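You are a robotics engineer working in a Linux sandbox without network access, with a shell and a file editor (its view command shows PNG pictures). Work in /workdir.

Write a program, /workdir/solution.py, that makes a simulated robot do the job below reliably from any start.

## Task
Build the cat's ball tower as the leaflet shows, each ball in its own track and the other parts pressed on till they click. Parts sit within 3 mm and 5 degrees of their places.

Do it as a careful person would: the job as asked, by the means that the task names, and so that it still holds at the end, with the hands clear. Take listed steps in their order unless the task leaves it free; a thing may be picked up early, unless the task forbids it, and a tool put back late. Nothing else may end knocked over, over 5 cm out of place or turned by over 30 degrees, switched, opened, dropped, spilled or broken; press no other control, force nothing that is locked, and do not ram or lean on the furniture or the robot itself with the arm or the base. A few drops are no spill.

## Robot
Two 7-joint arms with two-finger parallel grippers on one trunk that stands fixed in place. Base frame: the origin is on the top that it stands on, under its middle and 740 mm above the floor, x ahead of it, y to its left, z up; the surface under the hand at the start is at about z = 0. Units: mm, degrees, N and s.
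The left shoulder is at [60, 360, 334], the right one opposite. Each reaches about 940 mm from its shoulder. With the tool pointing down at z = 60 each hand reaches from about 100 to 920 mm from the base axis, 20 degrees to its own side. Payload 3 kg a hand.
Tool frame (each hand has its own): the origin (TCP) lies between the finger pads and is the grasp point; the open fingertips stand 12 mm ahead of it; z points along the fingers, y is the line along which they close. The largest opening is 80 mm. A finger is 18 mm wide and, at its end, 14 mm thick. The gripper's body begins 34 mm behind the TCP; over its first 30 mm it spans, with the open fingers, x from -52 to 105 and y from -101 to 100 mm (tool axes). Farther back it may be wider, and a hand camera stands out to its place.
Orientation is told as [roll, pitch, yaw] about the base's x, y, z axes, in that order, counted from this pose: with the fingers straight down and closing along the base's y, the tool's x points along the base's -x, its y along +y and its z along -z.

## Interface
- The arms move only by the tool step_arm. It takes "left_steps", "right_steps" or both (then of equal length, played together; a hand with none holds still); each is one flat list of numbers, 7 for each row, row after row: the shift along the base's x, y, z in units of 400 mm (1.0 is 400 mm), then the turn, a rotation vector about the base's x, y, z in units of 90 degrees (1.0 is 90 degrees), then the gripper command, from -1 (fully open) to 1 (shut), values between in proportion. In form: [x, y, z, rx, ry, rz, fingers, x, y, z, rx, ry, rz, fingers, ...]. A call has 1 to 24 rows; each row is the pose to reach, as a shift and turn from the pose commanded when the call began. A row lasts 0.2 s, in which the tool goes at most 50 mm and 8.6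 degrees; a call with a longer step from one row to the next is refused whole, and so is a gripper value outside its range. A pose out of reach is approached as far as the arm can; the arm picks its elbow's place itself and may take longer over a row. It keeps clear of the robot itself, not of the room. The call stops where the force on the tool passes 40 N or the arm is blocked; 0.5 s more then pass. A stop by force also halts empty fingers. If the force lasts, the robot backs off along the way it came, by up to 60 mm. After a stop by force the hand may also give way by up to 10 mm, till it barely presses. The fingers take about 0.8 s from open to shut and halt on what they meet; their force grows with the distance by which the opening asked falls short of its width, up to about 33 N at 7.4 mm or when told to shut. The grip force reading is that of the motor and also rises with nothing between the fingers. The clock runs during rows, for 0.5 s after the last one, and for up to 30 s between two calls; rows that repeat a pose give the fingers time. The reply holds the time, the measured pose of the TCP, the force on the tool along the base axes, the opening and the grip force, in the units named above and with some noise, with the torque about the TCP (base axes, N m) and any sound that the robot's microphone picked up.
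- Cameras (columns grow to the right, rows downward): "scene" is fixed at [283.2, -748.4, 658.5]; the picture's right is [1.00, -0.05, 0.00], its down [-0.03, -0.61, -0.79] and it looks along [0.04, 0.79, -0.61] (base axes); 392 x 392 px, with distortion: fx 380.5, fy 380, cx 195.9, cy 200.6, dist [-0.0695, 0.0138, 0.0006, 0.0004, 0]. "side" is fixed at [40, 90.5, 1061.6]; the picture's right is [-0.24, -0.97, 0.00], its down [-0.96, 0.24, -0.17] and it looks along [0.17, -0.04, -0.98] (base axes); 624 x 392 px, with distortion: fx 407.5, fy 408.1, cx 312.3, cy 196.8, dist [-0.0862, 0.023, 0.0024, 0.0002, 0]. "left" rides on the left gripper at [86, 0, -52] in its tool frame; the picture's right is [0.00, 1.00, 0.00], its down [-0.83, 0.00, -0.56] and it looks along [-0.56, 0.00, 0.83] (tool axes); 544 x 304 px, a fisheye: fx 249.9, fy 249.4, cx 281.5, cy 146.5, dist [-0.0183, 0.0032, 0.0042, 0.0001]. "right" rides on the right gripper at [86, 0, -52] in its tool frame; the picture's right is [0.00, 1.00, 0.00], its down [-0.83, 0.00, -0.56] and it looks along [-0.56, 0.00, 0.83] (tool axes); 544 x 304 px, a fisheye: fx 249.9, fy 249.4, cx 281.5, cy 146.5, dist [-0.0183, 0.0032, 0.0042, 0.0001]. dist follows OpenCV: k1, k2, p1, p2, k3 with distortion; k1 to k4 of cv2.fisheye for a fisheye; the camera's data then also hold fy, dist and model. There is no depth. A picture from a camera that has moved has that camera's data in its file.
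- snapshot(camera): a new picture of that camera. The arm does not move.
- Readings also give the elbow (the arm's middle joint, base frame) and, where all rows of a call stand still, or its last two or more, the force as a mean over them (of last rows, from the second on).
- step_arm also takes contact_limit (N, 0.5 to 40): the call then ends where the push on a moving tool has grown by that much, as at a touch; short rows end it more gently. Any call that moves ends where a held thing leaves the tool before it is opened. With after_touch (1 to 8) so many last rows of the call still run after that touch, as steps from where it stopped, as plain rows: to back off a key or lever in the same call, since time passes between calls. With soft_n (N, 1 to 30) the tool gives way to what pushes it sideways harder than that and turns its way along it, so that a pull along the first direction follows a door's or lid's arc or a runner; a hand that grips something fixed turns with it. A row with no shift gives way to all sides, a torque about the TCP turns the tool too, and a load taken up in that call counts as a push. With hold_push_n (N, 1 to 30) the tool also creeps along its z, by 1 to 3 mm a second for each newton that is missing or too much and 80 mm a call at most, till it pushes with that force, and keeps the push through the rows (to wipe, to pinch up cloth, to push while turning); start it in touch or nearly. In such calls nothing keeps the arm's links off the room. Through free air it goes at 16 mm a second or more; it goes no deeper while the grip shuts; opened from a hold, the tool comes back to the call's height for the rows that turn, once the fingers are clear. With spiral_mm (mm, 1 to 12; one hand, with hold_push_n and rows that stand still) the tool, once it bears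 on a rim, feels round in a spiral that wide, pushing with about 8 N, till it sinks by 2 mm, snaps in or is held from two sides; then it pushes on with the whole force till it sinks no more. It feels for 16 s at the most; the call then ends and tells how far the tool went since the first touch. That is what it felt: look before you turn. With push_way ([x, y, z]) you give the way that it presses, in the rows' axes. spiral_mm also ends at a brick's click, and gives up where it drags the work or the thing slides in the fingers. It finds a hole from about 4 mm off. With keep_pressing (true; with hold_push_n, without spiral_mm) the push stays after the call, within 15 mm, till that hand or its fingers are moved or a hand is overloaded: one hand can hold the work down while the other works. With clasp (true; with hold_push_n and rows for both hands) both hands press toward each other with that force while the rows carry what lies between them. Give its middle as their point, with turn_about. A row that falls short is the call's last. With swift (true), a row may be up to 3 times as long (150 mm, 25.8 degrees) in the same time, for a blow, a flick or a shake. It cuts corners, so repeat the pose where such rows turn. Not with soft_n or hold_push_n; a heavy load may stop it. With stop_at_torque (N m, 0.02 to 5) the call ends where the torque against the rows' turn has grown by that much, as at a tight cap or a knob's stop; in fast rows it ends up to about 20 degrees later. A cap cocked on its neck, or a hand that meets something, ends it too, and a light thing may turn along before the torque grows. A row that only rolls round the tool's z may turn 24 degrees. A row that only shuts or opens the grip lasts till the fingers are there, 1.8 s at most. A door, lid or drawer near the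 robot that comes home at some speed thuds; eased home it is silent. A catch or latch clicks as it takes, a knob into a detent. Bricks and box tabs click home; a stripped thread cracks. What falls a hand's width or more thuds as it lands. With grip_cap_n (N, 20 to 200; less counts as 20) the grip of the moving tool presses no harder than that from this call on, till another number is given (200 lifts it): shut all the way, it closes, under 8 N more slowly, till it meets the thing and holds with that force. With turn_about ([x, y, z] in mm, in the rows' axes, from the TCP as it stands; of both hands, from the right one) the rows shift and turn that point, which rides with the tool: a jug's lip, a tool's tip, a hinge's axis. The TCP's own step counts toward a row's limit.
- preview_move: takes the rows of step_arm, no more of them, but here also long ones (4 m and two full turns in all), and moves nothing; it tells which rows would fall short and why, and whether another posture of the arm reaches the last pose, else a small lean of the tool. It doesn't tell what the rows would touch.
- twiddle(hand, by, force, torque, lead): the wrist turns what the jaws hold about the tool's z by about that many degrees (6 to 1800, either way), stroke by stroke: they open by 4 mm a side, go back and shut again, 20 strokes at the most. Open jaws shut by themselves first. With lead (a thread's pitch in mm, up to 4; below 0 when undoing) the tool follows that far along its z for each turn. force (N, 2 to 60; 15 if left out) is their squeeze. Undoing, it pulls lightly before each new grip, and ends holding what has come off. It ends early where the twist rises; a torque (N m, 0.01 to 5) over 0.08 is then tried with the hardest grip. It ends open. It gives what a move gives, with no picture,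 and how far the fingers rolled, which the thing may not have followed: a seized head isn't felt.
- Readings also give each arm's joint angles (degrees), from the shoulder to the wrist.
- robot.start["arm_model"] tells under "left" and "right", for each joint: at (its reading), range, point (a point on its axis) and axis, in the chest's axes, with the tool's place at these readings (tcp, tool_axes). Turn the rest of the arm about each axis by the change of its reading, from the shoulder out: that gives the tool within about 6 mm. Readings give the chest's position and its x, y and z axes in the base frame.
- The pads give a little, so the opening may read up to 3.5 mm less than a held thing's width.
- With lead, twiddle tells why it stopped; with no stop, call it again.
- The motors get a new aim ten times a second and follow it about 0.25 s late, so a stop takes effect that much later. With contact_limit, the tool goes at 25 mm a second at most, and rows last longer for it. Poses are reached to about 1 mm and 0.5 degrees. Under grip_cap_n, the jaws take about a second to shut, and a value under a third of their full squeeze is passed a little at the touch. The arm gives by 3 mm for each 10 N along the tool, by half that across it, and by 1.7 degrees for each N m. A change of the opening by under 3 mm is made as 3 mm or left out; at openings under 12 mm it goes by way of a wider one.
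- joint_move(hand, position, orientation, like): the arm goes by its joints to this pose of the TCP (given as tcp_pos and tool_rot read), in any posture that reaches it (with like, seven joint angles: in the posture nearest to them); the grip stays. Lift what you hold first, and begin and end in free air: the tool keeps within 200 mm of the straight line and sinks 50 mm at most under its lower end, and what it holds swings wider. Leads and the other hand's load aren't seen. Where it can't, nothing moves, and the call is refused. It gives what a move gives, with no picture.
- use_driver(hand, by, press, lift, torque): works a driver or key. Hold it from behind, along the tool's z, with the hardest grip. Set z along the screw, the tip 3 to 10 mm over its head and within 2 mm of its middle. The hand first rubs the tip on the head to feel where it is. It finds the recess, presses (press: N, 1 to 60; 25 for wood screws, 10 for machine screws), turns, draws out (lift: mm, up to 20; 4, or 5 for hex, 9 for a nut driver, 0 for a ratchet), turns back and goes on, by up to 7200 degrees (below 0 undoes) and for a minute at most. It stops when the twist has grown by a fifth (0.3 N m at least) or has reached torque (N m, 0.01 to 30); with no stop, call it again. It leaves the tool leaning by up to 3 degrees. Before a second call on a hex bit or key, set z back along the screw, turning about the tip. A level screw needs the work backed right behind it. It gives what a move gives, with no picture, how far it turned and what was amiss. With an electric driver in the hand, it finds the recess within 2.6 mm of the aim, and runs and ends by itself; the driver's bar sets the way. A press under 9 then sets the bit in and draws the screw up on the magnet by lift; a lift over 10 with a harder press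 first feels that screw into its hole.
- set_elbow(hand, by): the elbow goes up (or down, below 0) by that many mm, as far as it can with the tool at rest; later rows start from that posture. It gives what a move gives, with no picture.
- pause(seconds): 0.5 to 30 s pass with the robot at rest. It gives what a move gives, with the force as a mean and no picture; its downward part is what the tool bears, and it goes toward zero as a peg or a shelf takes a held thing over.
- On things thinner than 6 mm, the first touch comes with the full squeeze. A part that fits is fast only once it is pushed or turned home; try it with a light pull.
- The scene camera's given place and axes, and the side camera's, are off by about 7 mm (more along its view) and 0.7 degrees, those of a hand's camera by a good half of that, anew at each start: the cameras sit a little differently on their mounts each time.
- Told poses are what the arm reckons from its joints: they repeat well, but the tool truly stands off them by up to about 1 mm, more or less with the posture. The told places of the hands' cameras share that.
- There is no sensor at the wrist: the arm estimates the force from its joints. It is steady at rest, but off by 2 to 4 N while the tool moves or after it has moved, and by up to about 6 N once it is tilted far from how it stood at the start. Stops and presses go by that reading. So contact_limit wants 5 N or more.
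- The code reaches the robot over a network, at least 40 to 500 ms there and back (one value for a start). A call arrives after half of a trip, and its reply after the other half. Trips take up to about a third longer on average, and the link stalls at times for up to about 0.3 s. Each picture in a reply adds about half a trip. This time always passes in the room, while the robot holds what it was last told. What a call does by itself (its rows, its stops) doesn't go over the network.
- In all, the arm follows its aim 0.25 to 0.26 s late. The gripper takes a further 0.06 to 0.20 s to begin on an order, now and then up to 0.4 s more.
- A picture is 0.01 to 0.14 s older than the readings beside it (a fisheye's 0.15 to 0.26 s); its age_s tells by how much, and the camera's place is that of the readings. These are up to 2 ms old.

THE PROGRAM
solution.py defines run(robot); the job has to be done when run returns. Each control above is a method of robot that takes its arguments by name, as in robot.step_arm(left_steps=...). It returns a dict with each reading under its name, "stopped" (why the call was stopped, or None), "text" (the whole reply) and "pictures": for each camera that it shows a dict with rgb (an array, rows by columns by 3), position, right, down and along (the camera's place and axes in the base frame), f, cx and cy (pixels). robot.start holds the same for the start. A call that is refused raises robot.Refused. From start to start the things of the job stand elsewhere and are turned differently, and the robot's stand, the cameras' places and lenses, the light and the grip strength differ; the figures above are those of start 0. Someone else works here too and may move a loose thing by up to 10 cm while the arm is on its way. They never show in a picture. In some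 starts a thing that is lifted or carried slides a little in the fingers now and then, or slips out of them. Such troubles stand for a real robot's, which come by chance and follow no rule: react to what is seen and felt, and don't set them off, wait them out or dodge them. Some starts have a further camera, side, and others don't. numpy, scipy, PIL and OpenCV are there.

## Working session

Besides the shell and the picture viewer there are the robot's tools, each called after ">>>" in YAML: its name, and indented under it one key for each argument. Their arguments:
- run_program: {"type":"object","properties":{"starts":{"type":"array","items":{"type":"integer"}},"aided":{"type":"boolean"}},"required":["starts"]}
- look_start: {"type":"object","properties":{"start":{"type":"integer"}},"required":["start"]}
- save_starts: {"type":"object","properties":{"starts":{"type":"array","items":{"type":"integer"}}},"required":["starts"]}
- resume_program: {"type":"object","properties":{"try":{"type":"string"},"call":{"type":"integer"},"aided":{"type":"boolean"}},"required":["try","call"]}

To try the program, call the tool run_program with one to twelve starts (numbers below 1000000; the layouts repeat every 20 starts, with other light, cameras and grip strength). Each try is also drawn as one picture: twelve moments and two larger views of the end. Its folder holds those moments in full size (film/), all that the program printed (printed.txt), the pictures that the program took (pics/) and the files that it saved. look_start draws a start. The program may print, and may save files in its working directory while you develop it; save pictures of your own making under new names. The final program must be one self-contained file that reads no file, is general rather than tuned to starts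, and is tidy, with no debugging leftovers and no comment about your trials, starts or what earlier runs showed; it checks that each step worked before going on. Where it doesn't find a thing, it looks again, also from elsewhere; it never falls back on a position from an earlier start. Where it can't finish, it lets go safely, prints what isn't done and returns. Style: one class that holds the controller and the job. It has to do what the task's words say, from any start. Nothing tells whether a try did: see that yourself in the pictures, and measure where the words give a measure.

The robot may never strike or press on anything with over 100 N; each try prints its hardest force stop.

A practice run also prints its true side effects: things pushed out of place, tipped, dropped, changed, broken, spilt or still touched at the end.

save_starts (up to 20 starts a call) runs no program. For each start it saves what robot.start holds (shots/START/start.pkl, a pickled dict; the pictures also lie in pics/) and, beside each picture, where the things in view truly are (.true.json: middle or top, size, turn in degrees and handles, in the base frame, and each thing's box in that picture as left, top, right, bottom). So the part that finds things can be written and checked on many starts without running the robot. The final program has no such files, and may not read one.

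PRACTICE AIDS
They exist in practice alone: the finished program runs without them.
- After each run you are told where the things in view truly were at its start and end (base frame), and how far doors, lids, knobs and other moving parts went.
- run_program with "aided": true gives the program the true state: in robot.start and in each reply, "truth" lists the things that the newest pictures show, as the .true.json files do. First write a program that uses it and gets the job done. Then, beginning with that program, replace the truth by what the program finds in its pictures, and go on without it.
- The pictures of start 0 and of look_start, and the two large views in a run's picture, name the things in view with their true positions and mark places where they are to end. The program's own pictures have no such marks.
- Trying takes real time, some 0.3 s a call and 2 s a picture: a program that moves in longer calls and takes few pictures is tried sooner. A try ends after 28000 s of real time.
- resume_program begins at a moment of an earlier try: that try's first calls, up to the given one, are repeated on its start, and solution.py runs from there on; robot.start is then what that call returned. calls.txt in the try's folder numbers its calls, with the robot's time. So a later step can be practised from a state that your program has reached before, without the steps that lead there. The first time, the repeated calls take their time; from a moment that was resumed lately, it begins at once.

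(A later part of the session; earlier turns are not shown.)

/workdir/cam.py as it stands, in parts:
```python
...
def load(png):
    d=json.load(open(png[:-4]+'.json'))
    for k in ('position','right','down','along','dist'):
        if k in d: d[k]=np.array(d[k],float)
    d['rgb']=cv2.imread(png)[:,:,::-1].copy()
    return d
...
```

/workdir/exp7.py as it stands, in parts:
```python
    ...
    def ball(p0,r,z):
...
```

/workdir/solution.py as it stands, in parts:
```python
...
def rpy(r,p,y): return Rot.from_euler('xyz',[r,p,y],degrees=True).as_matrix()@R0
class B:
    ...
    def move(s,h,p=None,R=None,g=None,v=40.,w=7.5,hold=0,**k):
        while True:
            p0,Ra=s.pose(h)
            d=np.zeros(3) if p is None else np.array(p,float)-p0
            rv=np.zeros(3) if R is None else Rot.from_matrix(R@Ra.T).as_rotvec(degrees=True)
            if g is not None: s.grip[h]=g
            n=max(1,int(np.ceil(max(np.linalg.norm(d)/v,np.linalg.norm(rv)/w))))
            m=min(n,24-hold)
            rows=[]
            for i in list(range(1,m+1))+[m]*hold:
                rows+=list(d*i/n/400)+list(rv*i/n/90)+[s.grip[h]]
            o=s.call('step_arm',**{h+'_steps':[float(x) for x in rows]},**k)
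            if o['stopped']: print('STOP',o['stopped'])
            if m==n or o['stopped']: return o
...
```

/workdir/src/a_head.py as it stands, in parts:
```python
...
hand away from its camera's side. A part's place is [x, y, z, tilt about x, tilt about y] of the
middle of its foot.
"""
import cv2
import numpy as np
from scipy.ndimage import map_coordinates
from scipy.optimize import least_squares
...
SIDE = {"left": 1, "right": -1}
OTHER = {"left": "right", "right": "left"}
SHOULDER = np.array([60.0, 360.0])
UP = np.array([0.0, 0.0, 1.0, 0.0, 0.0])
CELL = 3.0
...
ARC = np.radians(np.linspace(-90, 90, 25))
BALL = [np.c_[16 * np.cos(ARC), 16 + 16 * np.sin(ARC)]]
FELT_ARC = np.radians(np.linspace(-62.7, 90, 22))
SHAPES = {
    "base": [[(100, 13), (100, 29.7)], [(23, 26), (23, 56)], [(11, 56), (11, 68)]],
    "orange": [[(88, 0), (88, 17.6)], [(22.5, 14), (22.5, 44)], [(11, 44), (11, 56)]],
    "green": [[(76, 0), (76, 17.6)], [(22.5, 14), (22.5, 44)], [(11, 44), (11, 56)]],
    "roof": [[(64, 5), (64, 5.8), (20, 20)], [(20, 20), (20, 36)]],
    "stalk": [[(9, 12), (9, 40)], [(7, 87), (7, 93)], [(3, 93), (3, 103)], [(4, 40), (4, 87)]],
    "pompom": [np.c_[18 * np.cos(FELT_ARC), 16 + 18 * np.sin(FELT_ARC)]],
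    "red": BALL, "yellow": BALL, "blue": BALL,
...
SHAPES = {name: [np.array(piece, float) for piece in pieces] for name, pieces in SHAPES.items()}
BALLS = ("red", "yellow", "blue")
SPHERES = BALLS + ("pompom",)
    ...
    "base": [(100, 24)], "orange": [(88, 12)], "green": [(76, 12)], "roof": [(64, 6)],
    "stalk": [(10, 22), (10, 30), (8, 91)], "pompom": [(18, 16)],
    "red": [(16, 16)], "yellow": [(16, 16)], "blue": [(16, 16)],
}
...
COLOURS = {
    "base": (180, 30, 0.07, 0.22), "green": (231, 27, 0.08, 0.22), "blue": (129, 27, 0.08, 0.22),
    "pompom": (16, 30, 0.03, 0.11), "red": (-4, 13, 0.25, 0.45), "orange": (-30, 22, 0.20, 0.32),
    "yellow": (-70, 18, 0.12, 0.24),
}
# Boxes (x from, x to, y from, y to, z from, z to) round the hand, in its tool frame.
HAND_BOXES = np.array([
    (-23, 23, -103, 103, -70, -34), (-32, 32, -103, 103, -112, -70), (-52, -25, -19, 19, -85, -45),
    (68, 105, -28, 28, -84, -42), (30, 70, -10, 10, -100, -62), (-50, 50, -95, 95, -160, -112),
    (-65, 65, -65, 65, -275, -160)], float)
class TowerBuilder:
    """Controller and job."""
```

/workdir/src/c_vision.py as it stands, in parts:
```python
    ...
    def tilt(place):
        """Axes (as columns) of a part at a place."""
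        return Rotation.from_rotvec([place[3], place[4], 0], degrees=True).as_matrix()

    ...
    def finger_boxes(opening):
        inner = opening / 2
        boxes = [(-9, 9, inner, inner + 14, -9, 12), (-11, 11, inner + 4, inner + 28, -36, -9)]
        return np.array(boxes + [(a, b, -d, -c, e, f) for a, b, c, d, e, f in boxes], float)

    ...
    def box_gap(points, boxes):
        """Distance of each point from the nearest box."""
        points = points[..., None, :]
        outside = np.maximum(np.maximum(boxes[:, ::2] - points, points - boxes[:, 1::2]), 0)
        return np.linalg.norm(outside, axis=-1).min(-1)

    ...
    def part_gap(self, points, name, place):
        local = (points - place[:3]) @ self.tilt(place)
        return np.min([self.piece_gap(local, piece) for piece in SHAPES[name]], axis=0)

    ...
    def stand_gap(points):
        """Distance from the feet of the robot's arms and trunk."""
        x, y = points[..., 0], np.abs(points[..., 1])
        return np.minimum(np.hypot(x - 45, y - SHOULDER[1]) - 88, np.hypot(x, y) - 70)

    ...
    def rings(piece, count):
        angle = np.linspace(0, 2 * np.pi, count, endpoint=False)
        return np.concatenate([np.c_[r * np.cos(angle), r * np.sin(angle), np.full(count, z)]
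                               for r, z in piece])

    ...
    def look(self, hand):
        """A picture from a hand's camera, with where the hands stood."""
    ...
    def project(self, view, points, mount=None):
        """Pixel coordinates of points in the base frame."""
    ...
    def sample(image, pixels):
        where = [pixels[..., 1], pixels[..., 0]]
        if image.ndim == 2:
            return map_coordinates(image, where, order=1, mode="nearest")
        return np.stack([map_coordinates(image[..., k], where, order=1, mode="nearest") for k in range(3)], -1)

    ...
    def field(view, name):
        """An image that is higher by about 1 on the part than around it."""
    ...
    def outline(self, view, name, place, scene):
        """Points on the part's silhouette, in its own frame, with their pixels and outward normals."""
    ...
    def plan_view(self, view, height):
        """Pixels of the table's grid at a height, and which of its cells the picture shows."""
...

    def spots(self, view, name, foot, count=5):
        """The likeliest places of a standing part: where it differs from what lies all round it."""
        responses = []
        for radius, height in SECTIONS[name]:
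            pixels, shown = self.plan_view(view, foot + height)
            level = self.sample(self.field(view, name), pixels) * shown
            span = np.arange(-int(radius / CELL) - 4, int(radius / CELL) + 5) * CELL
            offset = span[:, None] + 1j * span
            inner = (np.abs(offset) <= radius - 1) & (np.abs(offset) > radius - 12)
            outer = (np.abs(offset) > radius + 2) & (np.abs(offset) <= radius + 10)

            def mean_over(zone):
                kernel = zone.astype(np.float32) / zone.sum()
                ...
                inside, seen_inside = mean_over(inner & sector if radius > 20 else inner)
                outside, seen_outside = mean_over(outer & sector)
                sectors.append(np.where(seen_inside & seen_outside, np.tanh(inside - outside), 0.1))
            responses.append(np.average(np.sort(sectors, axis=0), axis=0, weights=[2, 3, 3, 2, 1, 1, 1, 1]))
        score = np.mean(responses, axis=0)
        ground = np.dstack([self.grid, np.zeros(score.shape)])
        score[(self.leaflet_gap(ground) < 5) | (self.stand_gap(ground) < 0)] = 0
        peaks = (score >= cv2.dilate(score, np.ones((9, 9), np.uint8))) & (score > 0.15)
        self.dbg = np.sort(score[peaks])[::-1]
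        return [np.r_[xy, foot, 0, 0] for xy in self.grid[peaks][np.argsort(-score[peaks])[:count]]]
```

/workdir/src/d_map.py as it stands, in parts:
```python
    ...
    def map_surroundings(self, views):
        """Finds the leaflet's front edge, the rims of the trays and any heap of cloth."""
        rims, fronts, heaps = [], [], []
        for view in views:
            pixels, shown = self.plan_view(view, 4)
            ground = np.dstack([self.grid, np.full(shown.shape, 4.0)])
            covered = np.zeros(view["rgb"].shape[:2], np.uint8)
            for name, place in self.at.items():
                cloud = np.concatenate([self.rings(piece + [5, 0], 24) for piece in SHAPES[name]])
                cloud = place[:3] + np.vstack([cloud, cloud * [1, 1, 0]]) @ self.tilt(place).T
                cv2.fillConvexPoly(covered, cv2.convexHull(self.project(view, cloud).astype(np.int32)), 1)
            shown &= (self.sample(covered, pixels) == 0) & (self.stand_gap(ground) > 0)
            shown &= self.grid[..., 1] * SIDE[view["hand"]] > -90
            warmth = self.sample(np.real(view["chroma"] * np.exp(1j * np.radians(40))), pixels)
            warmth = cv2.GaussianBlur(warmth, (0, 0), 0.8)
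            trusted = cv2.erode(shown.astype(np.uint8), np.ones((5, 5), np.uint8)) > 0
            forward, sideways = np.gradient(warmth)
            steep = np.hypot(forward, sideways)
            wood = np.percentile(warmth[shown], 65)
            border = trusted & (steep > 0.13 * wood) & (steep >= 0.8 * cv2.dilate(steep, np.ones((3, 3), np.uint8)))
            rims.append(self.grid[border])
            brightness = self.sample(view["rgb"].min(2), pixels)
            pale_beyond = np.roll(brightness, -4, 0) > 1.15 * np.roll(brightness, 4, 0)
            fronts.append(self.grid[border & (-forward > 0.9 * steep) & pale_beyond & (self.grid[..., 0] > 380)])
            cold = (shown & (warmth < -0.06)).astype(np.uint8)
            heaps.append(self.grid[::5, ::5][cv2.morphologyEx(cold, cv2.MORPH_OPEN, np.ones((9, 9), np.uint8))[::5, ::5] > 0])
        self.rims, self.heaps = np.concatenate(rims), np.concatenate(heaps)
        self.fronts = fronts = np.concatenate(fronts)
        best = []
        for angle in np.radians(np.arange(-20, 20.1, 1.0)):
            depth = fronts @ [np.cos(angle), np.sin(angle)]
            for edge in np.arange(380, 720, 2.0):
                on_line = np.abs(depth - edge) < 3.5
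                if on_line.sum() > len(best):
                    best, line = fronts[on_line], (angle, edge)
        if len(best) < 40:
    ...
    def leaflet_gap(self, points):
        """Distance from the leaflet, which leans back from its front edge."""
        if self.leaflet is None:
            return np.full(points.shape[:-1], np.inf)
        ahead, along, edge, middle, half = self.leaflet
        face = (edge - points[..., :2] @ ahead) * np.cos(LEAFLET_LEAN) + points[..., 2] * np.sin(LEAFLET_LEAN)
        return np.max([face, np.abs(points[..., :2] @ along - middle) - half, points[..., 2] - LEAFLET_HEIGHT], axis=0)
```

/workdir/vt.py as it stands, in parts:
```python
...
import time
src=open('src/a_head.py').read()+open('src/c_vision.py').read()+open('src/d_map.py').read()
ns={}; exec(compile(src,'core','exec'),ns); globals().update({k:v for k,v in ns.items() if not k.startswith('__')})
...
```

```bash
cd /workdir && python3 - <<'EOF'
s=open('src/a_head.py').read()
s=s.replace("16 + 16 * np.sin(ARC)","16 * np.sin(ARC)").replace("16 + 18 * np.sin(FELT_ARC)","18 * np.sin(FELT_ARC)")
s=s.replace('"pompom": [(18, 16)]','"pompom": [(18, 0)]').replace("[(16, 16)]","[(16, 0)]")
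s=s.replace("of the\nmiddle of its foot.","of the\nmiddle of its foot, or of its centre if it is a ball.")
s=s.replace('''# Boxes (x from''','''# The leaflet's order, and each part's height when it lies loose and when it is on the tower.
STEPS = ("red", "orange", "yellow", "green", "blue", "roof", "stalk", "pompom")
LOOSE = {"base": 0, "orange": 4, "green": 4, "roof": 4, "stalk": 6, "pompom": 18, "red": 20, "yellow": 20, "blue": 20}
SEAT = {"base": 0, "orange": 56, "green": 100, "roof": 144, "stalk": 168, "pompom": 276.3,
        "red": 33, "yellow": 77, "blue": 121}
CHANNEL = {"red": 80.0, "yellow": 66.0, "blue": 53.5}
# Where a part is gripped (height over its origin), its width there, the opening to come with,
# and the pitches that suit it.
GRIPS = {
    "orange": (32, 44, 64, (0, 10, 20)), "green": (32, 44, 64, (0, 10, 20)),
    "roof": (33, 39, 58, (0, 10, 20, 30, 40)), "stalk": (91, 13, 44, (20, 30, 40, 50)),
    "pompom": (2, 34, 46, (0, 10, 20, 30, 40, 50)),
    **{ball: (7, 31, 52, (0, 10, 20, 30, 40, 50)) for ball in BALLS},
}
PARK = (370, 450, 380, 0, 34)
OUTLOOKS = ((335, 290, 400, 0, 17), (450, 330, 400, 0, 34), (340, 130, 420, -50, 20), (420, 470, 380, 20, 34))
# Boxes (x from''')
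open('src/a_head.py','w').write(s)
s=open('src/d_map.py').read()
s=s.replace('''warmth = cv2.GaussianBlur(warmth, (0, 0), 0.8)''','''warmth = cv2.GaussianBlur(warmth, (0, 0), 1.0)''')
s=s.replace('''            border = trusted & (steep > 0.13 * wood) & (steep >= 0.8 * cv2.dilate(steep, np.ones((3, 3), np.uint8)))
            rims.append(self.grid[border])
''','''            border = trusted & (steep > 0.11 * wood + 0.002) & (steep >= 0.8 * cv2.dilate(steep, np.ones((3, 3), np.uint8)))
            border &= cv2.erode(warmth, np.ones((5, 5), np.uint8)) < 0.5 * wood
            rims |= border
''')
s=s.replace('''rims, fronts, heaps = [], [], []''','''rims, heaps, fronts = np.zeros(self.grid.shape[:2], bool), np.zeros(self.grid.shape[:2], bool), []''')
s=s.replace('''heaps.append(self.grid[::5, ::5][cv2.morphologyEx(cold, cv2.MORPH_OPEN, np.ones((9, 9), np.uint8))[::5, ::5] > 0])''','''heaps |= cv2.morphologyEx(cold, cv2.MORPH_OPEN, np.ones((15, 15), np.uint8)) > 0''')
s=s.replace('''        self.rims, self.heaps = np.concatenate(rims), np.concatenate(heaps)
        self.fronts = fronts = np.concatenate(fronts)''','''        self.rims, self.heaps = (CELL * distance_transform_edt(~cells) if cells.any() else np.full(cells.shape, 999.0)
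                                 for cells in (rims, heaps))
        fronts = np.concatenate(fronts)''')
s=s.replace('''self.grid[..., 1] * SIDE[view["hand"]] > -90''','''self.grid[..., 1] * SIDE[view["hand"]] > -120''')
s+='''
    def map_gap(self, points, distances, height):
        """Distance from the mapped things of a height."""
        cells = np.clip(np.rint((points[:, :2] - self.grid[0, 0]) / CELL).astype(int), 0, np.array(distances.shape) - 1)
        return np.hypot(np.maximum(distances[cells[:, 0], cells[:, 1]] - 3, 0), np.maximum(points[:, 2] - height, 0))

    # ------------------------------------------------------------------ finding parts

    def filled(self, view, name, place):
        """Whether the inside of the part's outline has the part's look."""
        _, pixels, normals = self.outline(view, name, place, self.at)
        inner = pixels - 3 * normals if name not in SPHERES else (pixels + self.project(view, place[:3])) / 2
        if name in COLOURS:
            return np.mean(self.sample(self.field(view, name), inner)) > 0.4
        return np.mean(self.sample(np.abs(view["chroma"]), inner) < 0.11) > 0.6

    def confirm(self, views, name, guess, slack=(10, 10, 3, 0.05, 0.05), reaches=(8, 4, 2, 2)):
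        """The part's place near a guess, or None if the pictures don't show it there."""
        places, shares = self.fit(views, {name: guess}, {name: slack}, reaches)
        needed = 0.78 if name in SPHERES + ("stalk",) else 0.6
        if shares[name] >= needed and self.filled(views[-1], name, places[name]):
            return places[name]
        return None

    def spot(self, view, name, height):
        """The part's place anywhere in the view, near the given height, or None."""
        known = [self.at[name]] if name in self.at else []
        for guess in known + self.spots(view, name, height):
            if name == "pompom" and any(np.linalg.norm(guess[:3] - self.at[ball][:3]) < 22 for ball in BALLS if ball in self.at):
                continue
            place = self.confirm([view], name, guess)
            if place is not None and abs(place[2] - height) < 9:
                return place
        return None

    def outlook(self, hand, pose):
        """Takes a picture from one of the high poses, given for the left hand."""
        self.travel(hand, np.multiply(pose, [1, SIDE[hand], 1, SIDE[hand], 1]))
        return self.look(hand)

    def search(self, name, height):
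        """Looks for a part from one high pose after the other."""
        first = "left" if self.at.pop(name, np.zeros(2))[1] > 0 else "right"
        for pose in OUTLOOKS:
            for hand in (first, OTHER[first]):
                if self.load is None or self.load["hand"] != hand:
                    self.make_room(hand)
                    place = self.spot(self.outlook(hand, pose), name, height)
                    if place is not None:
                        self.at[name] = place
                        return place
        raise RuntimeError(f"the {name} part is nowhere to be seen")

    def survey(self):
        """Finds the parts and the surroundings, and calibrates both hand cameras on the base."""
        for hand in SIDE:
            self.glide(hand, np.maximum(self.pose(hand), [-np.inf, -np.inf, 400, -np.inf, -np.inf]))
        views = {hand: self.outlook(hand, OUTLOOKS[0]) for hand in SIDE}
        self.map_surroundings(views.values())
        for name in ("base",) + STEPS:
            found = [(hand, self.spot(view, name, LOOSE[name])) for hand, view in views.items()]
            found = [(place[1] * SIDE[hand], place) for hand, place in found if place is not None]
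            if found:
                self.at[name] = max(found, key=lambda each: each[0])[1]
        if not self.map_surroundings(views.values()):
            views.update({hand + " again": self.outlook(hand, OUTLOOKS[1]) for hand in SIDE})
        for hand in ("right", "left"):
            self.attempt(f"calibrating the {hand} camera", self.calibrate, hand, views[hand])
        self.map_surroundings(views.values())

    def calibrate(self, hand, overview):
        """Works out how the camera sits on its mount, from views of the base from opposite sides."""
        self.mount[hand] = np.zeros(6)
        base = self.at["base"] if "base" in self.at else self.search("base", 0)
        self.make_room(hand)
        views = []
        for yaw in (60, -80) if hand == "left" else (-60, 80):
            self.approach(hand, [np.r_[base[:2], 150, yaw + turn, pitch] for pitch in (4, 15) for turn in (0, -20, 20)])
            views.append(self.look(hand))
            seen = self.spot(views[-1], "base", 0)
            if seen is None:
                self.search("base", 0)
                raise RuntimeError("the base isn't where it was")
            if np.linalg.norm(seen[:2] - base[:2]) > 25:
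                self.at["base"] = seen
                raise RuntimeError("the base has moved")
        for chosen in ([overview] + views, views):
            self.mount[hand] = np.zeros(6)
            places, shares = self.fit(chosen, {"base": base * [1, 1, 0, 0, 0]}, {"base": (30, 30, 0.2, 0.05, 0.05)},
                                      (16, 8, 4, 2, 2), calibrate=True)
            if shares["base"] > 0.7:
                self.at["base"], self.measured_by = places["base"], hand
                return
        raise RuntimeError("the views of the base don't agree")

    def top(self):
        """The tower's highest wide part."""
        return [name for name in self.built if name not in SPHERES + ("stalk",)][-1]

    def tower_is(self, place, hand):
        shift = np.r_[place[:2] - self.at[self.top()][:2], 0, 0, 0]
        for name in self.built:
            self.at[name] = self.at[name] + shift
        self.measured_by = hand

    def find_tower(self, view):
        """Updates the tower's place from a view; tells whether the view showed it."""
        top = self.top()
        place = self.confirm([view], top, self.at[top], (10, 10, 0.5, 0.05, 0.05))
        if place is None:
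            tower = {name: self.at.pop(name) for name in self.built}
            place = self.spot(view, top, SEAT[top])
            self.at.update(tower)
        if place is not None:
            self.tower_is(place, view["hand"])
        return place is not None

    def view_tower(self, hand):
        """Measures the tower from close above with a free hand. Returns the view."""
        self.make_room(hand)
        for _ in range(4):
            before = self.at["base"][:2]
            height = SEAT[self.top()] + (150 if "stalk" not in self.built else 190)
            self.approach(hand, [np.r_[before, height, yaw, pitch] for yaw, pitch in self.attitudes(hand, before, (5, 20))])
            view = self.look(hand)
            if not self.find_tower(view):
                if not any(self.find_tower(self.outlook(hand, pose)) for pose in OUTLOOKS):
                    break
            elif np.linalg.norm(self.at["base"][:2] - before) < 15:
                return view
        raise RuntimeError("the tower isn't to be seen")
'''
open('src/d_map.py','w').write(s)
s=open('src/a_head.py').read()
s=s.replace("import map_coordinates","import distance_transform_edt, map_coordinates")
open('src/a_head.py','w').write(s)
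s=open('src/c_vision.py').read()
s=s.replace("        self.dbg = np.sort(score[peaks])[::-1]\n","")
s=s.replace("def spots(self, view, name, foot, count=5)","def spots(self, view, name, origin, count=5)").replace("self.plan_view(view, foot + height)","self.plan_view(view, origin + height)").replace("np.r_[xy, foot, 0, 0]","np.r_[xy, origin, 0, 0]")
open('src/c_vision.py','w').write(s)
EOF
cat > src/b_motion.py <<'EOF'
    def __init__(self, robot):
        self.robot = robot
        self.readings = dict(robot.start)
        self.attitude = {hand: np.array(self.reading(hand, "tool_rot")[[2, 1]]) for hand in SIDE}
        self.opening = {hand: 80.0 for hand in SIDE}
        self.mount = {hand: np.zeros(6) for hand in SIDE}
        self.grid = np.dstack(np.meshgrid(np.arange(90, 730, CELL), np.arange(-660, 660, CELL), indexing="ij"))
        self.rims = self.heaps = np.full(self.grid.shape[:2], 999.0)
        self.leaflet = None
        self.hand_cloud = self.box_cloud(HAND_BOXES, 13)
        self.at = {}
        self.built = ["base"]
        self.measured_by = None
        self.load = None
        self.clicks = 0
        self.doubts = []

    # ------------------------------------------------------------------ robot

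    def call(self, control, **arguments):
        reply = getattr(self.robot, control)(**arguments)
        if control != "preview_move":
            self.readings.update(reply)
        self.clicks += any("heard" in line and ("snap" in line or "click" in line) for line in reply["text"].splitlines())
        return reply

    def reading(self, hand, name):
        return np.array(self.readings[f"{hand}_{name}"], float)

    def pose(self, hand):
        return np.r_[self.reading(hand, "tcp_pos"), self.attitude[hand]]

    def measured_axes(self, hand):
        return Rotation.from_euler("xyz", self.reading(hand, "tool_rot"), degrees=True).as_matrix() * [-1, 1, -1]

    def rows(self, hand, poses):
        """The argument of step_arm or preview_move that leads a hand through poses."""
        position, axes = self.reading(hand, "tcp_pos"), self.measured_axes(hand)
        rows = [np.r_[(pose[:3] - position) / 400, Rotation.from_matrix(self.axes(pose) @ axes.T).as_rotvec(degrees=True) / 90,
                      1 - self.opening[hand] / 40] for pose in poses]
        return {f"{hand}_steps": np.concatenate(rows).tolist()}

    def stay(self, hand, count=1, **options):
        """Rows that move nothing but the fingers."""
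        row = [0.0] * 6 + [1 - self.opening[hand] / 40]
        return self.call("step_arm", **{f"{hand}_steps": row * count}, **options)

    def jaws(self, hand, opening):
        self.opening[hand] = float(opening)
        self.stay(hand)
        return float(self.reading(hand, "grip_width"))

    def glide(self, hand, goal, step=44.0, touch=None):
        """An eased straight move with rows of at most step mm. Returns whether it ended at a touch."""
        if self.load is not None and self.load["hand"] == hand:
            step = min(step, 30.0)
        part = 0
        while part < 1:
            start = self.pose(hand)
            span = goal - start
            need = max(np.linalg.norm(span[:3]) / step, np.hypot(*span[3:]) / 7.8, 1e-6)
            part = min(1.0, 20 / need)
            count = int(np.ceil(need * part - 1e-9)) + (2 if step > 10 and need > 1 else 0)
            index = np.arange(1, count + 1)
            pace = np.cumsum(np.minimum(np.minimum(index, index[::-1]), 3 if step > 10 else 1))
            poses = [start + span * part * done for done in np.r_[pace, pace[-1]] / pace[-1]]
            stopped = self.call("step_arm", **self.rows(hand, poses), **({"contact_limit": touch} if touch else {}))["stopped"]
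            reached = min([start] + poses, key=lambda pose: np.linalg.norm(self.axes(pose) - self.measured_axes(hand)))
            self.attitude[hand] = (reached if stopped else poses[-1])[3:]
            self.check_load(hand)
            if stopped and touch and "left the tool" not in stopped:
                return True
            if stopped and "left the tool" not in stopped:
                raise RuntimeError(f"the {hand} arm was stopped: {stopped}")
            if stopped:
                part = 0
            elif np.linalg.norm(self.reading(hand, "tcp_pos") - poses[-1][:3]) > 8:
                self.attitude[hand] = reached[3:]
                raise RuntimeError(f"the {hand} arm fell short")
        return False

    def shift(self, hand, rise, step=4.0):
        """A slow move straight up."""
        self.glide(hand, self.pose(hand) + rise * UP, step)

    def check_load(self, hand):
        """Follows the held part, and notices when the fingers have lost it."""
        if self.load is None or self.load["hand"] != hand:
            return
        name = self.load["name"]
        if self.reading(hand, "grip_width") < self.load["width"] - 7:
            self.load = None
            raise RuntimeError(f"the {name} part slipped out of the fingers")
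        self.at[name] = self.carried(self.reading(hand, "tcp_pos"), self.measured_axes(hand))

    def hold(self, hand, name, place):
        """Notes how a part sits in the hand."""
        axes = self.measured_axes(hand)
        self.load = {"hand": hand, "name": name, "width": float(self.reading(hand, "grip_width")),
                     "offset": (place[:3] - self.reading(hand, "tcp_pos")) @ axes, "axis": self.tilt(place)[:, 2] @ axes}
        self.at[name] = place

    def carried(self, position, axes):
        """The held part's place for a position and axes of the tool."""
        axis = UP[:3] if self.load["name"] in BALLS else axes @ self.load["axis"]
        lean = np.degrees(np.arccos(np.clip(axis[2], -1, 1))) / max(np.hypot(axis[0], axis[1]), 1e-9)
        return np.r_[position + axes @ self.load["offset"], -axis[1] * lean, axis[0] * lean]

    def bringing(self, point, yaw, pitch):
        """The pose that puts the held part's origin at a point."""
        pose = np.r_[point[:3], yaw, pitch]
        pose[:3] -= self.axes(pose) @ self.load["offset"]
        return pose

    # ------------------------------------------------------------------ planning

    @staticmethod
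    def box_cloud(boxes, spacing):
        clouds = []
        for box in boxes:
            ticks = [np.linspace(low, high, int((high - low) / spacing) + 2) for low, high in box.reshape(3, 2)]
            points = np.stack(np.meshgrid(*ticks), -1).reshape(-1, 3)
            clouds.append(points[((points == box[::2]) | (points == box[1::2])).any(1)])
        return np.concatenate(clouds)

    def room(self, hand, points, ignore=()):
        """How far points are from everything but the table, the cloth and the ignored parts."""
        other = OTHER[hand]
        boxes = np.vstack([HAND_BOXES, self.finger_boxes(self.opening[other])])
        gaps = [self.leaflet_gap(points), self.stand_gap(points), self.map_gap(points, self.rims, 12) + 2,
                self.box_gap((points - self.reading(other, "tcp_pos")) @ self.measured_axes(other), boxes) - 30]
        for name, place in self.at.items():
            if name not in ignore and np.linalg.norm(points[:, :2] - place[:2], axis=1).min() < 170:
                gaps.append(self.part_gap(points, name, place))
        return np.min(gaps)

    def clearance(self, hand, pose, opening=None, working_on=()):
        """The room round a hand and its load. Fingers and load may touch the parts that it is working on."""
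        axes = self.axes(pose)
        held = (self.load["name"],) if self.load is not None and self.load["hand"] == hand else ()
        if opening is None:
            opening = self.load["width"] if held else self.opening[hand]
        body = pose[:3] + self.hand_cloud @ axes.T
        near = pose[:3] + self.box_cloud(self.finger_boxes(opening), 8) @ axes.T
        if held:
            place = self.carried(pose[:3], axes)
            cloud = np.concatenate([self.rings(piece[::1 + len(piece) // 6], 24) for piece in SHAPES[held[0]]])
            near = np.vstack([near, place[:3] + cloud @ self.tilt(place).T])
        return min(self.room(hand, body, held), self.room(hand, near, held + tuple(working_on)), body[:, 2].min() - 4)

    def cloth_gap(self, pose):
        return self.map_gap(pose[:3] + self.hand_cloud @ self.axes(pose).T, self.heaps, 130).min()

    @staticmethod
    def bearing(hand, point):
        """Direction and distance of a point from the hand's shoulder."""
        x, y = point[:2] - SHOULDER * [1, SIDE[hand]]
        return np.degrees(np.arctan2(y, x)), np.hypot(x, y)

    def strain(self, hand, pose):
        """How awkward a pose is for the arm."""
        wrist = pose[:3] - 210 * self.axes(pose)[:, 2]
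        twist = abs(pose[3] - self.bearing(hand, pose)[0] / 2)
        return 0.08 * twist + 0.3 * max(twist - 100, 0) + 0.12 * abs(pose[4]) + 0.3 * max(300 - self.bearing(hand, wrist)[1], 0)

    def attitudes(self, hand, point, pitches, spacing=15):
        """Pairs of yaw and pitch for work at a point, the easiest first."""
        ahead = spacing * np.round(self.bearing(hand, point)[0] / spacing)
        pairs = [(ahead + turn, pitch) for turn in np.arange(-150, 151, spacing) for pitch in pitches]
        return sorted(pairs, key=lambda pair: self.strain(hand, np.r_[point[:2], 0, pair]))

    def route(self, hand, goal):
        """Waypoints: straight up, across at the lowest clear height, straight down."""
        start = self.pose(hand)
        for height in np.arange(min(start[2], goal[2]), 470, 30):
            first, second = (np.r_[pose[:2], max(pose[2], height), pose[3:]] for pose in (start, goal))
            count = 3 + int(np.linalg.norm(second[:3] - first[:3]) / 25 + np.linalg.norm(second[3:] - first[3:]) / 12)
            if all(self.clearance(hand, pose) > 18 and self.cloth_gap(pose) > 10 for pose in np.linspace(first, second, count)):
                break
        return [first, second, goal]

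    def in_reach(self, hand, waypoints):
        poses, before = [], self.pose(hand)
        for pose in waypoints:
            count = 1 + int(np.linalg.norm(pose[:3] - before[:3]) / 150 + np.linalg.norm(pose[3:] - before[3:]) / 50)
            poses += list(np.linspace(before, pose, count + 1)[1:])
            before = pose
        return "short" not in self.call("preview_move", **self.rows(hand, poses[-24:]))["text"]

    def follow(self, hand, waypoints):
        for pose in waypoints:
            if np.linalg.norm(pose - self.pose(hand)) > 1.5:
                self.glide(hand, pose)

    def approach(self, hand, goals, beyond=(), tries=24):
        """Goes to the first goal that the arm reaches, along with the heights beyond it. Returns that goal."""
        for goal in goals[:tries]:
            if self.clearance(hand, goal) < 8:
                continue
            path = self.route(hand, goal)
            outward = (path[0] + path[1]) / 2 + [90, 0, 0, 0, 0]
            for waypoints in (path, [path[0], outward] + path[1:]):
                if waypoints is not path and (self.bearing(hand, outward)[1] > 380 or self.clearance(hand, outward) < 25):
                    continue
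                if self.in_reach(hand, waypoints + [goal + rise * UP for rise in beyond]):
                    self.follow(hand, waypoints)
                    return goal
        raise RuntimeError(f"the {hand} arm finds no way")

    def travel(self, hand, goal):
        if np.linalg.norm(goal - self.pose(hand)) > 5:
            self.approach(hand, [goal])

    def park(self, hand):
        pose = np.multiply(PARK, [1, SIDE[hand], 1, SIDE[hand], 1])
        if self.load is not None and self.load["hand"] == hand:
            pose[4] = self.attitude[hand][1]
        self.travel(hand, pose)

    def make_room(self, hand):
        """Gets the other hand out of the way."""
        self.park(OTHER[hand])

EOF
cat > src/e_job.py <<'EOF'

    # ------------------------------------------------------------------ taking parts

    def grasps(self, hand, name, place):
        """Poses for gripping a standing part, the best first, with their costs."""
        height, _, opening, pitches = GRIPS[name]
        rated = []
        for yaw, pitch in self.attitudes(hand, place, pitches):
            pose = np.r_[place[:3], yaw, pitch]
            pose[:3] += -height * self.axes(pose)[:, 2] if name in BALLS else height * UP[:3]
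            cost = self.strain(hand, pose)
            if len(rated) >= 30 and cost > sorted(each[0] for each in rated)[29]:
                break
            room = min(self.clearance(hand, pose + rise * UP, opening, (name,)) for rise in (0, 30, 65))
            if room > 2.5:
                rated.append((cost + 2.5 * max(14 - room, 0) + 0.6 * max(15 - self.cloth_gap(pose), 0), pose))
        return sorted(rated, key=lambda each: each[0])

    def fetch(self, name):
        """Finds a loose part, grips it and lifts it."""
        place = self.at[name] if name in self.at else self.search(name, LOOSE[name])
        height, width, opening, _ = GRIPS[name]
        over = max(SHAPES[name][k][-1, 1] for k in range(len(SHAPES[name]))) - height + 24
        nearer = "left" if place[1] > 0 else "right"
        for hand in (nearer, OTHER[nearer]):
            self.make_room(hand)
            grasps = self.grasps(hand, name, place)
            if grasps:
                break
        else:
            self.search(name, LOOSE[name])
            raise RuntimeError(f"there is no room to grip the {name} part")
        if name not in SPHERES + ("stalk",) and self.measured_by != hand:
            self.view_tower(hand)
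        self.jaws(hand, 80)
        above = self.approach(hand, [pose + 105 * UP for _, pose in grasps], beyond=(-50, -105))
        to_grip = above - 105 * UP - np.r_[place[:3], 0, 0]
        views = [self.look(hand)]
        seen = self.spot(views[0], name, LOOSE[name])
        if seen is None:
            self.search(name, LOOSE[name])
            raise RuntimeError(f"the {name} part wasn't where it was expected")
        self.at[name] = seen
        if np.linalg.norm(seen[:2] - place[:2]) > 15 or self.clearance(hand, np.r_[seen[:3], 0, 0] + to_grip, opening, (name,)) < 1:
            raise RuntimeError(f"the {name} part has moved")
        self.glide(hand, np.r_[seen[:3], 0, 0] + to_grip + over * UP, 20)
        views.append(self.look(hand))
        place = self.confirm(views, name, seen, (5, 5, 2, 0.05, 0.05), (4, 2, 2))
        if place is None:
            self.shift(hand, 50, 20)
            raise RuntimeError(f"the {name} part has moved")
        self.at[name] = place
        self.jaws(hand, opening)
        grip = np.r_[place[:3], 0, 0] + to_grip
        if self.glide(hand, grip + 8 * UP, 4, touch=8) or self.glide(hand, grip, 2, touch=8):
            self.shift(hand, over + 20)
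            raise RuntimeError(f"the hand met something beside the {name} part")
        got = self.jaws(hand, width if name == "pompom" else 0)
        if abs(got - width) > 5:
            self.jaws(hand, opening)
            self.shift(hand, over + 20)
            raise RuntimeError(f"the {name} part isn't between the fingers")
        across = self.measured_axes(hand)[:, 1]
        self.home = place.copy()
        place[:3] -= across * np.dot(place[:3] - self.reading(hand, "tcp_pos"), across)
        self.hold(hand, name, place)
        self.shift(hand, 24)

    def check_grip(self, view):
        """Measures how the part now sits in the hand."""
        hand, name = self.load["hand"], self.load["name"]
        lean = 0.05 if name in SPHERES else 2
        for slack, reaches in (((1.5, 1.5, 1, lean, lean), (5, 3, 2)), ((6, 6, 6, 3 * lean, 3 * lean), (24, 16, 8, 4, 2))):
            place = self.confirm([view], name, self.at[name], slack, reaches)
            if place is not None:
                self.hold(hand, name, place)
                return
        if name == "pompom":
            self.load = None
            raise RuntimeError("the pompom isn't in the hand")

    def release(self, opening, rise):
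        hand = self.load["hand"]
        self.load = None
        self.jaws(hand, opening)
        self.shift(hand, rise)

    def put_back(self):
        """Sets the held part down where it was taken from."""
        hand, name = self.load["hand"], self.load["name"]
        pitch = self.attitude[hand][1]
        goals = [self.bringing(self.home + 30 * UP, yaw, pitch) for yaw, _ in self.attitudes(hand, self.home, (pitch,))]
        goals = [goal for goal in goals if self.clearance(hand, goal - 30 * UP, GRIPS[name][2]) > 1] or goals
        goal = self.approach(hand, goals, beyond=(-30,))
        self.glide(hand, goal - 30 * UP, 2, touch=6)
        self.release(GRIPS[name][2], 36)

    # ------------------------------------------------------------------ building

    def lay_ball(self, name):
        """Lays the held ball into the channel of the top track."""
        hand, track = self.load["hand"], self.top()

        def pose_at(yaw, pitch):
            outward = -np.array([np.cos(np.radians(yaw)), np.sin(np.radians(yaw))])
            return self.bringing(np.r_[self.at[track][:2] + CHANNEL[name] * outward, SEAT[name]], yaw, pitch)

        before = self.at[track][:2]
        poses = [pose_at(*pair) for pair in self.attitudes(hand, before, (0,))]
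        poses = [pose for pose in poses if self.clearance(hand, pose, 40, self.built) > 3]
        poses.sort(key=lambda pose: self.strain(hand, pose))
        attitude = self.approach(hand, [pose + 85 * UP for pose in poses], beyond=(-85,))[3:]
        view = self.look(hand)
        self.check_grip(view)
        if not self.find_tower(view):
            self.park(hand)
            self.view_tower(OTHER[hand])
            self.make_room(hand)
        if np.linalg.norm(self.at[track][:2] - before) > 10:
            raise RuntimeError("the tower has moved")
        pose = pose_at(*attitude)
        self.glide(hand, pose + 25 * UP, 15)
        self.glide(hand, pose + 5 * UP, 4, touch=7) or self.glide(hand, pose - 1.0 * UP, 1.2, touch=6)
        if self.at[name][2] > SEAT[name] + 4:
            self.shift(hand, 40)
            raise RuntimeError(f"the {name} ball met something over its track")
        self.release(38, 30)
        self.shift(hand, 50, 20)
        self.jaws(hand, 80)
        for view in (lambda: self.look(hand), lambda: self.view_tower(hand), lambda: self.outlook(hand, OUTLOOKS[2])):
            place = self.spot(view(), name, SEAT[name])
            if place is not None and abs(np.linalg.norm(place[:2] - self.at[track][:2]) - CHANNEL[name]) < 9:
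                self.at[name] = place
                return
        self.search(name, LOOSE[name])
        raise RuntimeError(f"the {name} ball didn't stay in its track")

    def hover(self, name, rise):
        """Brings the held part upright over its seat. Returns the hand's yaw and pitch."""
        hand = self.load["hand"]
        axis = self.load["axis"]
        pitch = np.degrees(np.arctan2(axis[0], -axis[2]))
        seat = np.r_[self.at["base"][:2], SEAT[name]]
        poses = [self.bringing(seat, *pair) for pair in self.attitudes(hand, seat, (pitch,))]
        poses = [pose for pose in poses if self.clearance(hand, pose, GRIPS[name][2], self.built) > 5]
        return self.approach(hand, [pose + rise * UP for pose in poses], beyond=(-rise,))[3:]

    def tower_stayed(self, hand):
        """Whether the tower stands where it was measured, as the given idle hand sees it."""
        view = self.look(hand)
        for name in self.built[::-1]:
            if name not in SPHERES + ("stalk",):
                place = self.confirm([view], name, self.at[name], (4, 4, 0.5, 0.05, 0.05), (4, 2))
                if place is not None:
                    return np.linalg.norm(place[:2] - self.at[name][:2]) < 4
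        return False

    def press(self, hand):
        """Pushes straight down till the click. Tells whether there was one."""
        clicks = self.clicks
        self.stay(hand, 10, hold_push_n=30, push_way=[0, 0, -1])
        for _ in range(14):
            if self.clicks > clicks or self.reading(hand, "force")[2] > 37:
                break
            if self.call("step_arm", **{f"{hand}_steps": [0, 0, -1 / 400, 0, 0, 0, 1 - self.opening[hand] / 40] * 2})["stopped"]:
                break
        if self.clicks == clicks:
            self.call("pause", seconds=0.5)
        return self.clicks > clicks

    def plug_on(self, name):
        """Sets the held track, roof or stalk on the tower and presses it home."""
        hand = self.load["hand"]
        self.hover(name, 34)
        view = self.look(hand)
        self.check_grip(view)
        before = self.at["base"][:2]
        if not (self.find_tower(view) if name == "stalk" else self.tower_stayed(OTHER[hand])):
            self.park(hand)
            self.view_tower(OTHER[hand])
            self.make_room(hand)
        if np.linalg.norm(self.pose(hand)[:2] - before) > 60 or np.linalg.norm(self.at["base"][:2] - before) > 10:
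            self.hover(name, 34)
            self.check_grip(self.look(hand))
        axis = self.load["axis"]
        attitude = self.attitude[hand][0], np.degrees(np.arctan2(axis[0], -axis[2]))
        seat = self.bringing(np.r_[self.at["base"][:2], SEAT[name]], *attitude) + self.error(name)
        clicks = self.clicks
        for rise, step in ((22, 4), (17, 2), (14, 1.5), (-1.5, 1.5)):
            if self.glide(hand, seat + rise * UP, step, touch=7):
                break
        if self.at[name][2] > SEAT[name] + 5:
            self.stay(hand, 2, hold_push_n=10, push_way=[0, 0, -1], spiral_mm=5)
            self.check_load(hand)
        if not SEAT[name] - 4 < self.at[name][2] < SEAT[name] + 5:
            self.shift(hand, 30)
            self.park(hand)
            self.view_tower(OTHER[hand])
            raise RuntimeError(f"the {name} part didn't find its seat")
        clicked = self.clicks > clicks or self.press(hand)
        self.at[name][2:] = SEAT[name], 0, 0
        self.release(GRIPS[name][2] - 6, 36)
        self.at[name] = np.r_[self.at["base"][:2], SEAT[name], 0, 0]
        self.shift(hand, 70, 20)
        self.jaws(hand, 80)
        view = self.look(hand)
        place = self.confirm([view], name, self.at[name], (3, 3, 2, 0.05, 0.05), (4, 2, 2))
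        self.note("seated", name, place, clicked)
        if place is None or abs(place[2] - SEAT[name]) > 4:
            raise RuntimeError(f"the {name} part isn't on its seat")
        if not clicked:
            self.doubts.append(f"no click was heard from the {name} part")
        self.built.append(name)
        self.find_tower(view)

    def crown(self, name):
        """Slips the lightly held pompom over the stalk's tip and presses it on with the fingertips."""
        hand = self.load["hand"]
        attitude = self.hover(name, 45)
        view = self.look(hand)
        self.check_grip(view)
        if not self.find_tower(view):
            raise RuntimeError("the tower isn't to be seen")
        tip = self.confirm([view], "stalk", self.at["stalk"], (1, 1, 0.2, 0.05, 0.05), (4, 2, 2))
        self.note("tip", tip)
        tip = self.at["stalk"] if tip is None else tip
        seat = self.bringing(np.r_[tip[:2], SEAT[name]], *attitude) + self.error(name)
        for rise, step in ((22, 6), (16, 2), (13, 1.5), (2, 1.0)):
            self.glide(hand, seat + rise * UP, step)
        self.look(hand)
        self.release(52, 45)
        self.jaws(hand, 0)
        top = np.r_[tip[:2], SEAT[name] + 30, attitude[0], 0]
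        self.glide(hand, top + 20 * UP, 10)
        clicks = self.clicks
        self.glide(hand, top - 1 * UP, 1.5, touch=7)
        clicked = self.clicks > clicks or self.press(hand)
        self.shift(hand, 50)
        self.jaws(hand, 80)
        place = self.confirm([self.look(hand)], name, np.r_[tip[:2], SEAT[name], 0, 0], (3, 3, 2, 0.05, 0.05))
        self.note("seated", name, place, clicked)
        if place is None or np.linalg.norm(place[:2] - tip[:2]) > 3:
            self.search(name, LOOSE[name])
            raise RuntimeError("the pompom isn't on the stalk")
        if not clicked:
            self.doubts.append("no click was heard from the pompom")

    def error(self, name):
        return 0

    def note(self, *words):
        pass

    def add(self, name):
        """One step of the leaflet."""
        if self.load is None:
            self.fetch(name)
        self.make_room(self.load["hand"])
        if name in BALLS:
            self.lay_ball(name)
        elif name == "pompom":
            self.crown(name)
        else:
            self.plug_on(name)
        if name not in self.built:
            self.built.append(name)

    def attempt(self, what, action, *arguments, tries=8):
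        """Repeats an action till it works."""
        for _ in range(tries):
            try:
                return action(*arguments)
            except (RuntimeError, self.robot.Refused) as trouble:
                print(f"{what}: {trouble}")
        raise RuntimeError(f"gave up {what}")

    def build(self):
        try:
            self.survey()
            for name in STEPS:
                self.attempt(f"adding the {name} part", self.add, name)
        except (RuntimeError, self.robot.Refused) as trouble:
            print(trouble)
        try:
            if self.load is not None:
                self.attempt("putting a part back", self.put_back, tries=2)
            for hand in SIDE:
                self.attempt(f"clearing the {hand} hand", self.park, hand, tries=2)
        except RuntimeError as trouble:
            print(trouble)
        missing = [name for name in STEPS if name not in self.built]
        print("Not on the tower: " + ", ".join(missing) if missing else "The tower is built.", *self.doubts, sep="\n")


def run(robot):
    TowerBuilder(robot).build()
EOF
cat > src/z_dev.py <<'EOF'


# ======================= development hooks
import time
np.set_printoptions(precision=2,suppress=True,linewidth=170)
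NM={'base':'cat tower base','orange':'middle ball track','green':'upper ball track','roof':'tower roof','stalk':'spring stalk','pompom':'felt pompom'}
HALF=dict(base=34,orange=28,green=28,roof=18,stalk=51.5,pompom=1)
class Dev(TowerBuilder):
    n=0
    def call(s,c,**a):
        o=super().call(c,**a); s.n+=1
        if c=='snapshot' and 'truth' in o: s.truth=o['truth']
        ex=[l for l in o['text'].split('\n') if not l.startswith(('left_','right_','chest','t:','left joints','right joints','taken','every row','truth'))]
        if ex: print(f'   [{s.n}] t={s.readings["t"]}',c,[e[:150] for e in ex])
        return o
    def note(s,*w): print(f'  [{s.n}]',*w)
    def tr(s,name,place):
        L=[t for t in getattr(s,'truth',[]) if t['name']==NM.get(name,'track ball')]
        if not L: return ''
        t=min(L,key=lambda t:np.linalg.norm(np.array(t['centre'])-place[:3]))
        return f"err {place[:3]-(np.array(t['centre'])-[0,0,HALF.get(name,0)])} tilt {t['tilt']}"
    def fit(s,views,g,sl,*a,**k):
        pl,sh=super().fit(views,g,sl,*a,**k)
        for n in pl: print(f'    [{s.n}] fit {n} {views[-1]["hand"][0]}{len(views)} {pl[n]} {sh[n]:.2f}',s.tr(n,pl[n]))
        return pl,sh
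    def hold(s,h,n,p):
        super().hold(h,n,p); print(f'  [{s.n}] hold',n,'off',s.load['offset'],'axis',s.load['axis'],'w',s.load['width'],'pose',s.pose(h))
    def press(s,h):
        print(f'  [{s.n}] touch',s.load and s.at[s.load['name']],s.pose(h),s.reading(h,'force')); r=super().press(h)
        print(f'  [{s.n}] pressed',r,s.pose(h),s.reading(h,'force'),s.reading(h,'grip_width')); return r
    def add(s,n):
        print(f'== [{s.n}] t={s.readings["t"]} add',n); super().add(n)
    def survey(s):
        super().survey(); print('mount',s.mount,'leaflet',s.leaflet)
def run(robot):
    Dev(robot).build()
EOF
cat > mk.sh <<'EOF'
#!/bin/bash
cd /workdir; cat src/a_head.py src/b_motion.py src/c_vision.py src/d_map.py src/e_job.py > core.py
if [ "$1" = final ]; then cp core.py solution.py; else cat core.py src/z_dev.py $1 > solution.py; fi
python3 -m py_compile solution.py && wc -l core.py
EOF
chmod +x mk.sh; ./mk.sh; python3 -c "
import core,numpy as np,base
print(np.abs(core.TowerBuilder.axes([0,0,0,40,25])-base.rpy(0,25,40)).max(), len(core.TowerBuilder.box_cloud(core.HAND_BOXES,13)), core.TowerBuilder.axes([0,0,0,0,25]).T@[0,0,1])"
```

```text
1062 core.py
0.0 1864 [ 0.42261826  0.         -0.90630779]
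```

>>> run_program:
  starts: [7]
  aided: true

```text
start 7: the program ran to its end; ended at 307 s after 253 calls; force stops 0; side effects: none; picture: runs/019_start7/film.png
truly, at the start (base frame, mm): cat tower base middle [370.0, 10.0, 34.0], turned -90.0 degrees; track ball middle [289.0, 280.0, 22.0], turned -91.0 degrees; track ball middle [287.0, 205.0, 22.0], turned -91.0 degrees; track ball middle [290.0, 355.0, 22.0], turned -91.0 degrees; middle ball track middle [444.0, 287.0, 32.0], turned -91.0 degrees; upper ball track middle [466.0, -361.0, 32.0], turned -92.0 degrees; tower roof middle [320.0, -269.0, 22.0], turned -92.0 degrees; spring stalk middle [301.0, -401.0, 58.0], turned -92.0 degrees; felt pompom middle [463.0, -137.0, 17.0], turned -146.0 degrees; first cat tower tray middle [393.0, 268.0, 6.0], turned -91.0 degrees; second cat tower tray middle [399.0, -319.0, 9.0], turned -92.0 degrees; cat tower leaflet middle [684.0, -27.0, 133.0], turned -90.0 degrees; blue t-shirt middle [399.0, 555.0, 39.0], its own corners (two of the hem, then the upper outer ends) [[403.0, 478.0, 7.0], [372.0, 561.0, 2.0], [499.0, 575.0, 1.0], [327.0, 499.0, 3.0]], the middle of its top edge [474.0, 616.0, 7.0], 15% lying open
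truly, at the end (base frame, mm): cat tower base middle [370.0, 10.0, 34.0], turned -90.0 degrees; track ball middle [300.0, 50.0, 33.0], turned -121.0 degrees; track ball middle [287.0, 205.0, 22.0], turned -91.0 degrees; track ball middle [290.0, 355.0, 22.0], turned -91.0 degrees; middle ball track middle [370.0, 10.0, 84.0], turned -121.0 degrees; upper ball track middle [466.0, -361.0, 32.0], turned -92.0 degrees; tower roof middle [320.0, -269.0, 22.0], turned -92.0 degrees; spring stalk middle [301.0, -401.0, 58.0], turned -92.0 degrees; felt pompom middle [463.0, -137.0, 17.0], turned -146.0 degrees; blue t-shirt middle [399.0, 555.0, 39.0], its own corners (two of the hem, then the upper outer ends) [[403.0, 478.0, 7.0], [372.0, 561.0, 2.0], [499.0, 575.0, 1.0], [327.0, 499.0, 3.0]], the middle of its top edge [474.0, 616.0, 7.0], 15% lying open; second cat tower tray middle [399.0, -319.0, 9.0], turned -92.0 degrees; first cat tower tray middle [393.0, 268.0, 6.0], turned -91.0 degrees
.] 0.00 err [ -1. -16. -52.] tilt 0
    [201] fit orange r1 [367.67  43.51  18.73  -0.    -0.  ] 0.95 err [ -2.33  33.51 -37.27] tilt 0
    [201] fit orange r1 [367.5   45.52  16.69  -0.    -0.  ] 0.91 err [ -2.5   35.52 -39.31] tilt 0
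    [201] fit orange r1 [367.43  45.53  16.64  -0.    -0.  ] 0.91 err [ -2.57  35.53 -39.36] tilt 0
    [206] fit orange l1 [363.   6.   4.   0.   0.] 0.00 err [ -7.  -4. -52.] tilt 0
    [206] fit orange l1 [375.26  -4.92  18.93   0.    -0.  ] 0.87 err [  5.26 -14.92 -37.07] tilt 0
    [211] fit orange r1 [379.34  34.54  14.88   0.01   0.01] 0.84 err [  9.34  24.54 -41.12] tilt 0
    [211] fit orange r1 [366.  24.   4.   0.   0.] 0.00 err [ -4.  14. -52.] tilt 0
    [211] fit orange r1 [378.95  34.07  15.27   0.01   0.01] 0.83 err [  8.95  24.07 -40.73] tilt 0
    [216] fit orange l1 [369.28 -56.31   6.52  -0.    -0.  ] 0.64 err [ -0.72 -66.31 -49.48] tilt 0
adding the orange part: the orange part wasn't where it was expected
== [216] t=266.6 add orange
    [221] fit orange r1 [382.1   43.36  18.72   0.     0.  ] 1.00 err [ 12.1   33.36 -37.28] tilt 0
    [221] fit orange r1 [383.38  45.8   16.23  -0.     0.01] 0.99 err [ 13.38  35.8  -39.77] tilt 0
    [226] fit orange l1 [379.5  -15.51  18.05   0.     0.  ] 0.98 err [  9.5  -25.51 -37.95] tilt 0
    [226] fit orange l1 [372.  -9.   4.   0.   0.] 0.00 err [  2. -19. -52.] tilt 0
    [231] fit orange r1 [367.74  43.18  18.43  -0.    -0.01] 0.91 err [ -2.26  33.18 -37.57] tilt 0
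    [231] fit orange r1 [367.63  44.52  16.87  -0.    -0.  ] 0.94 err [ -2.37  34.52 -39.13] tilt 0
    [231] fit orange r1 [367.54  44.63  16.77  -0.    -0.  ] 0.94 err [ -2.46  34.63 -39.23] tilt 0
    [236] fit orange l1 [366.53 -22.07  14.76   0.     0.  ] 0.94 err [ -3.47 -32.07 -41.24] tilt 0
    [236] fit orange l1 [369.  -6.   4.   0.   0.] 0.00 err [ -1. -16. -52.] tilt 0
    [241] fit orange r1 [366.  24.   4.   0.   0.] 0.00 err [ -4.  14. -52.] tilt 0
    [241] fit orange r1 [379.4   36.63  13.48   0.     0.  ] 0.80 err [  9.4   26.63 -42.52] tilt 0
    [246] fit orange l1 [363.   6.   4.   0.   0.] 0.00 err [ -7.  -4. -52.] tilt 0
    [246] fit orange l1 [376.17  -5.46  18.24   0.    -0.  ] 0.90 err [  6.17 -15.46 -37.76] tilt 0
    [251] fit orange r1 [371.92  67.42  11.21  -0.     0.01] 0.78 err [  1.92  57.42 -44.79] tilt 0
adding the orange part: there is no room to grip the orange part
gave up adding the orange part
Not on the tower: orange, yellow, green, blue, roof, stalk, pompom
```

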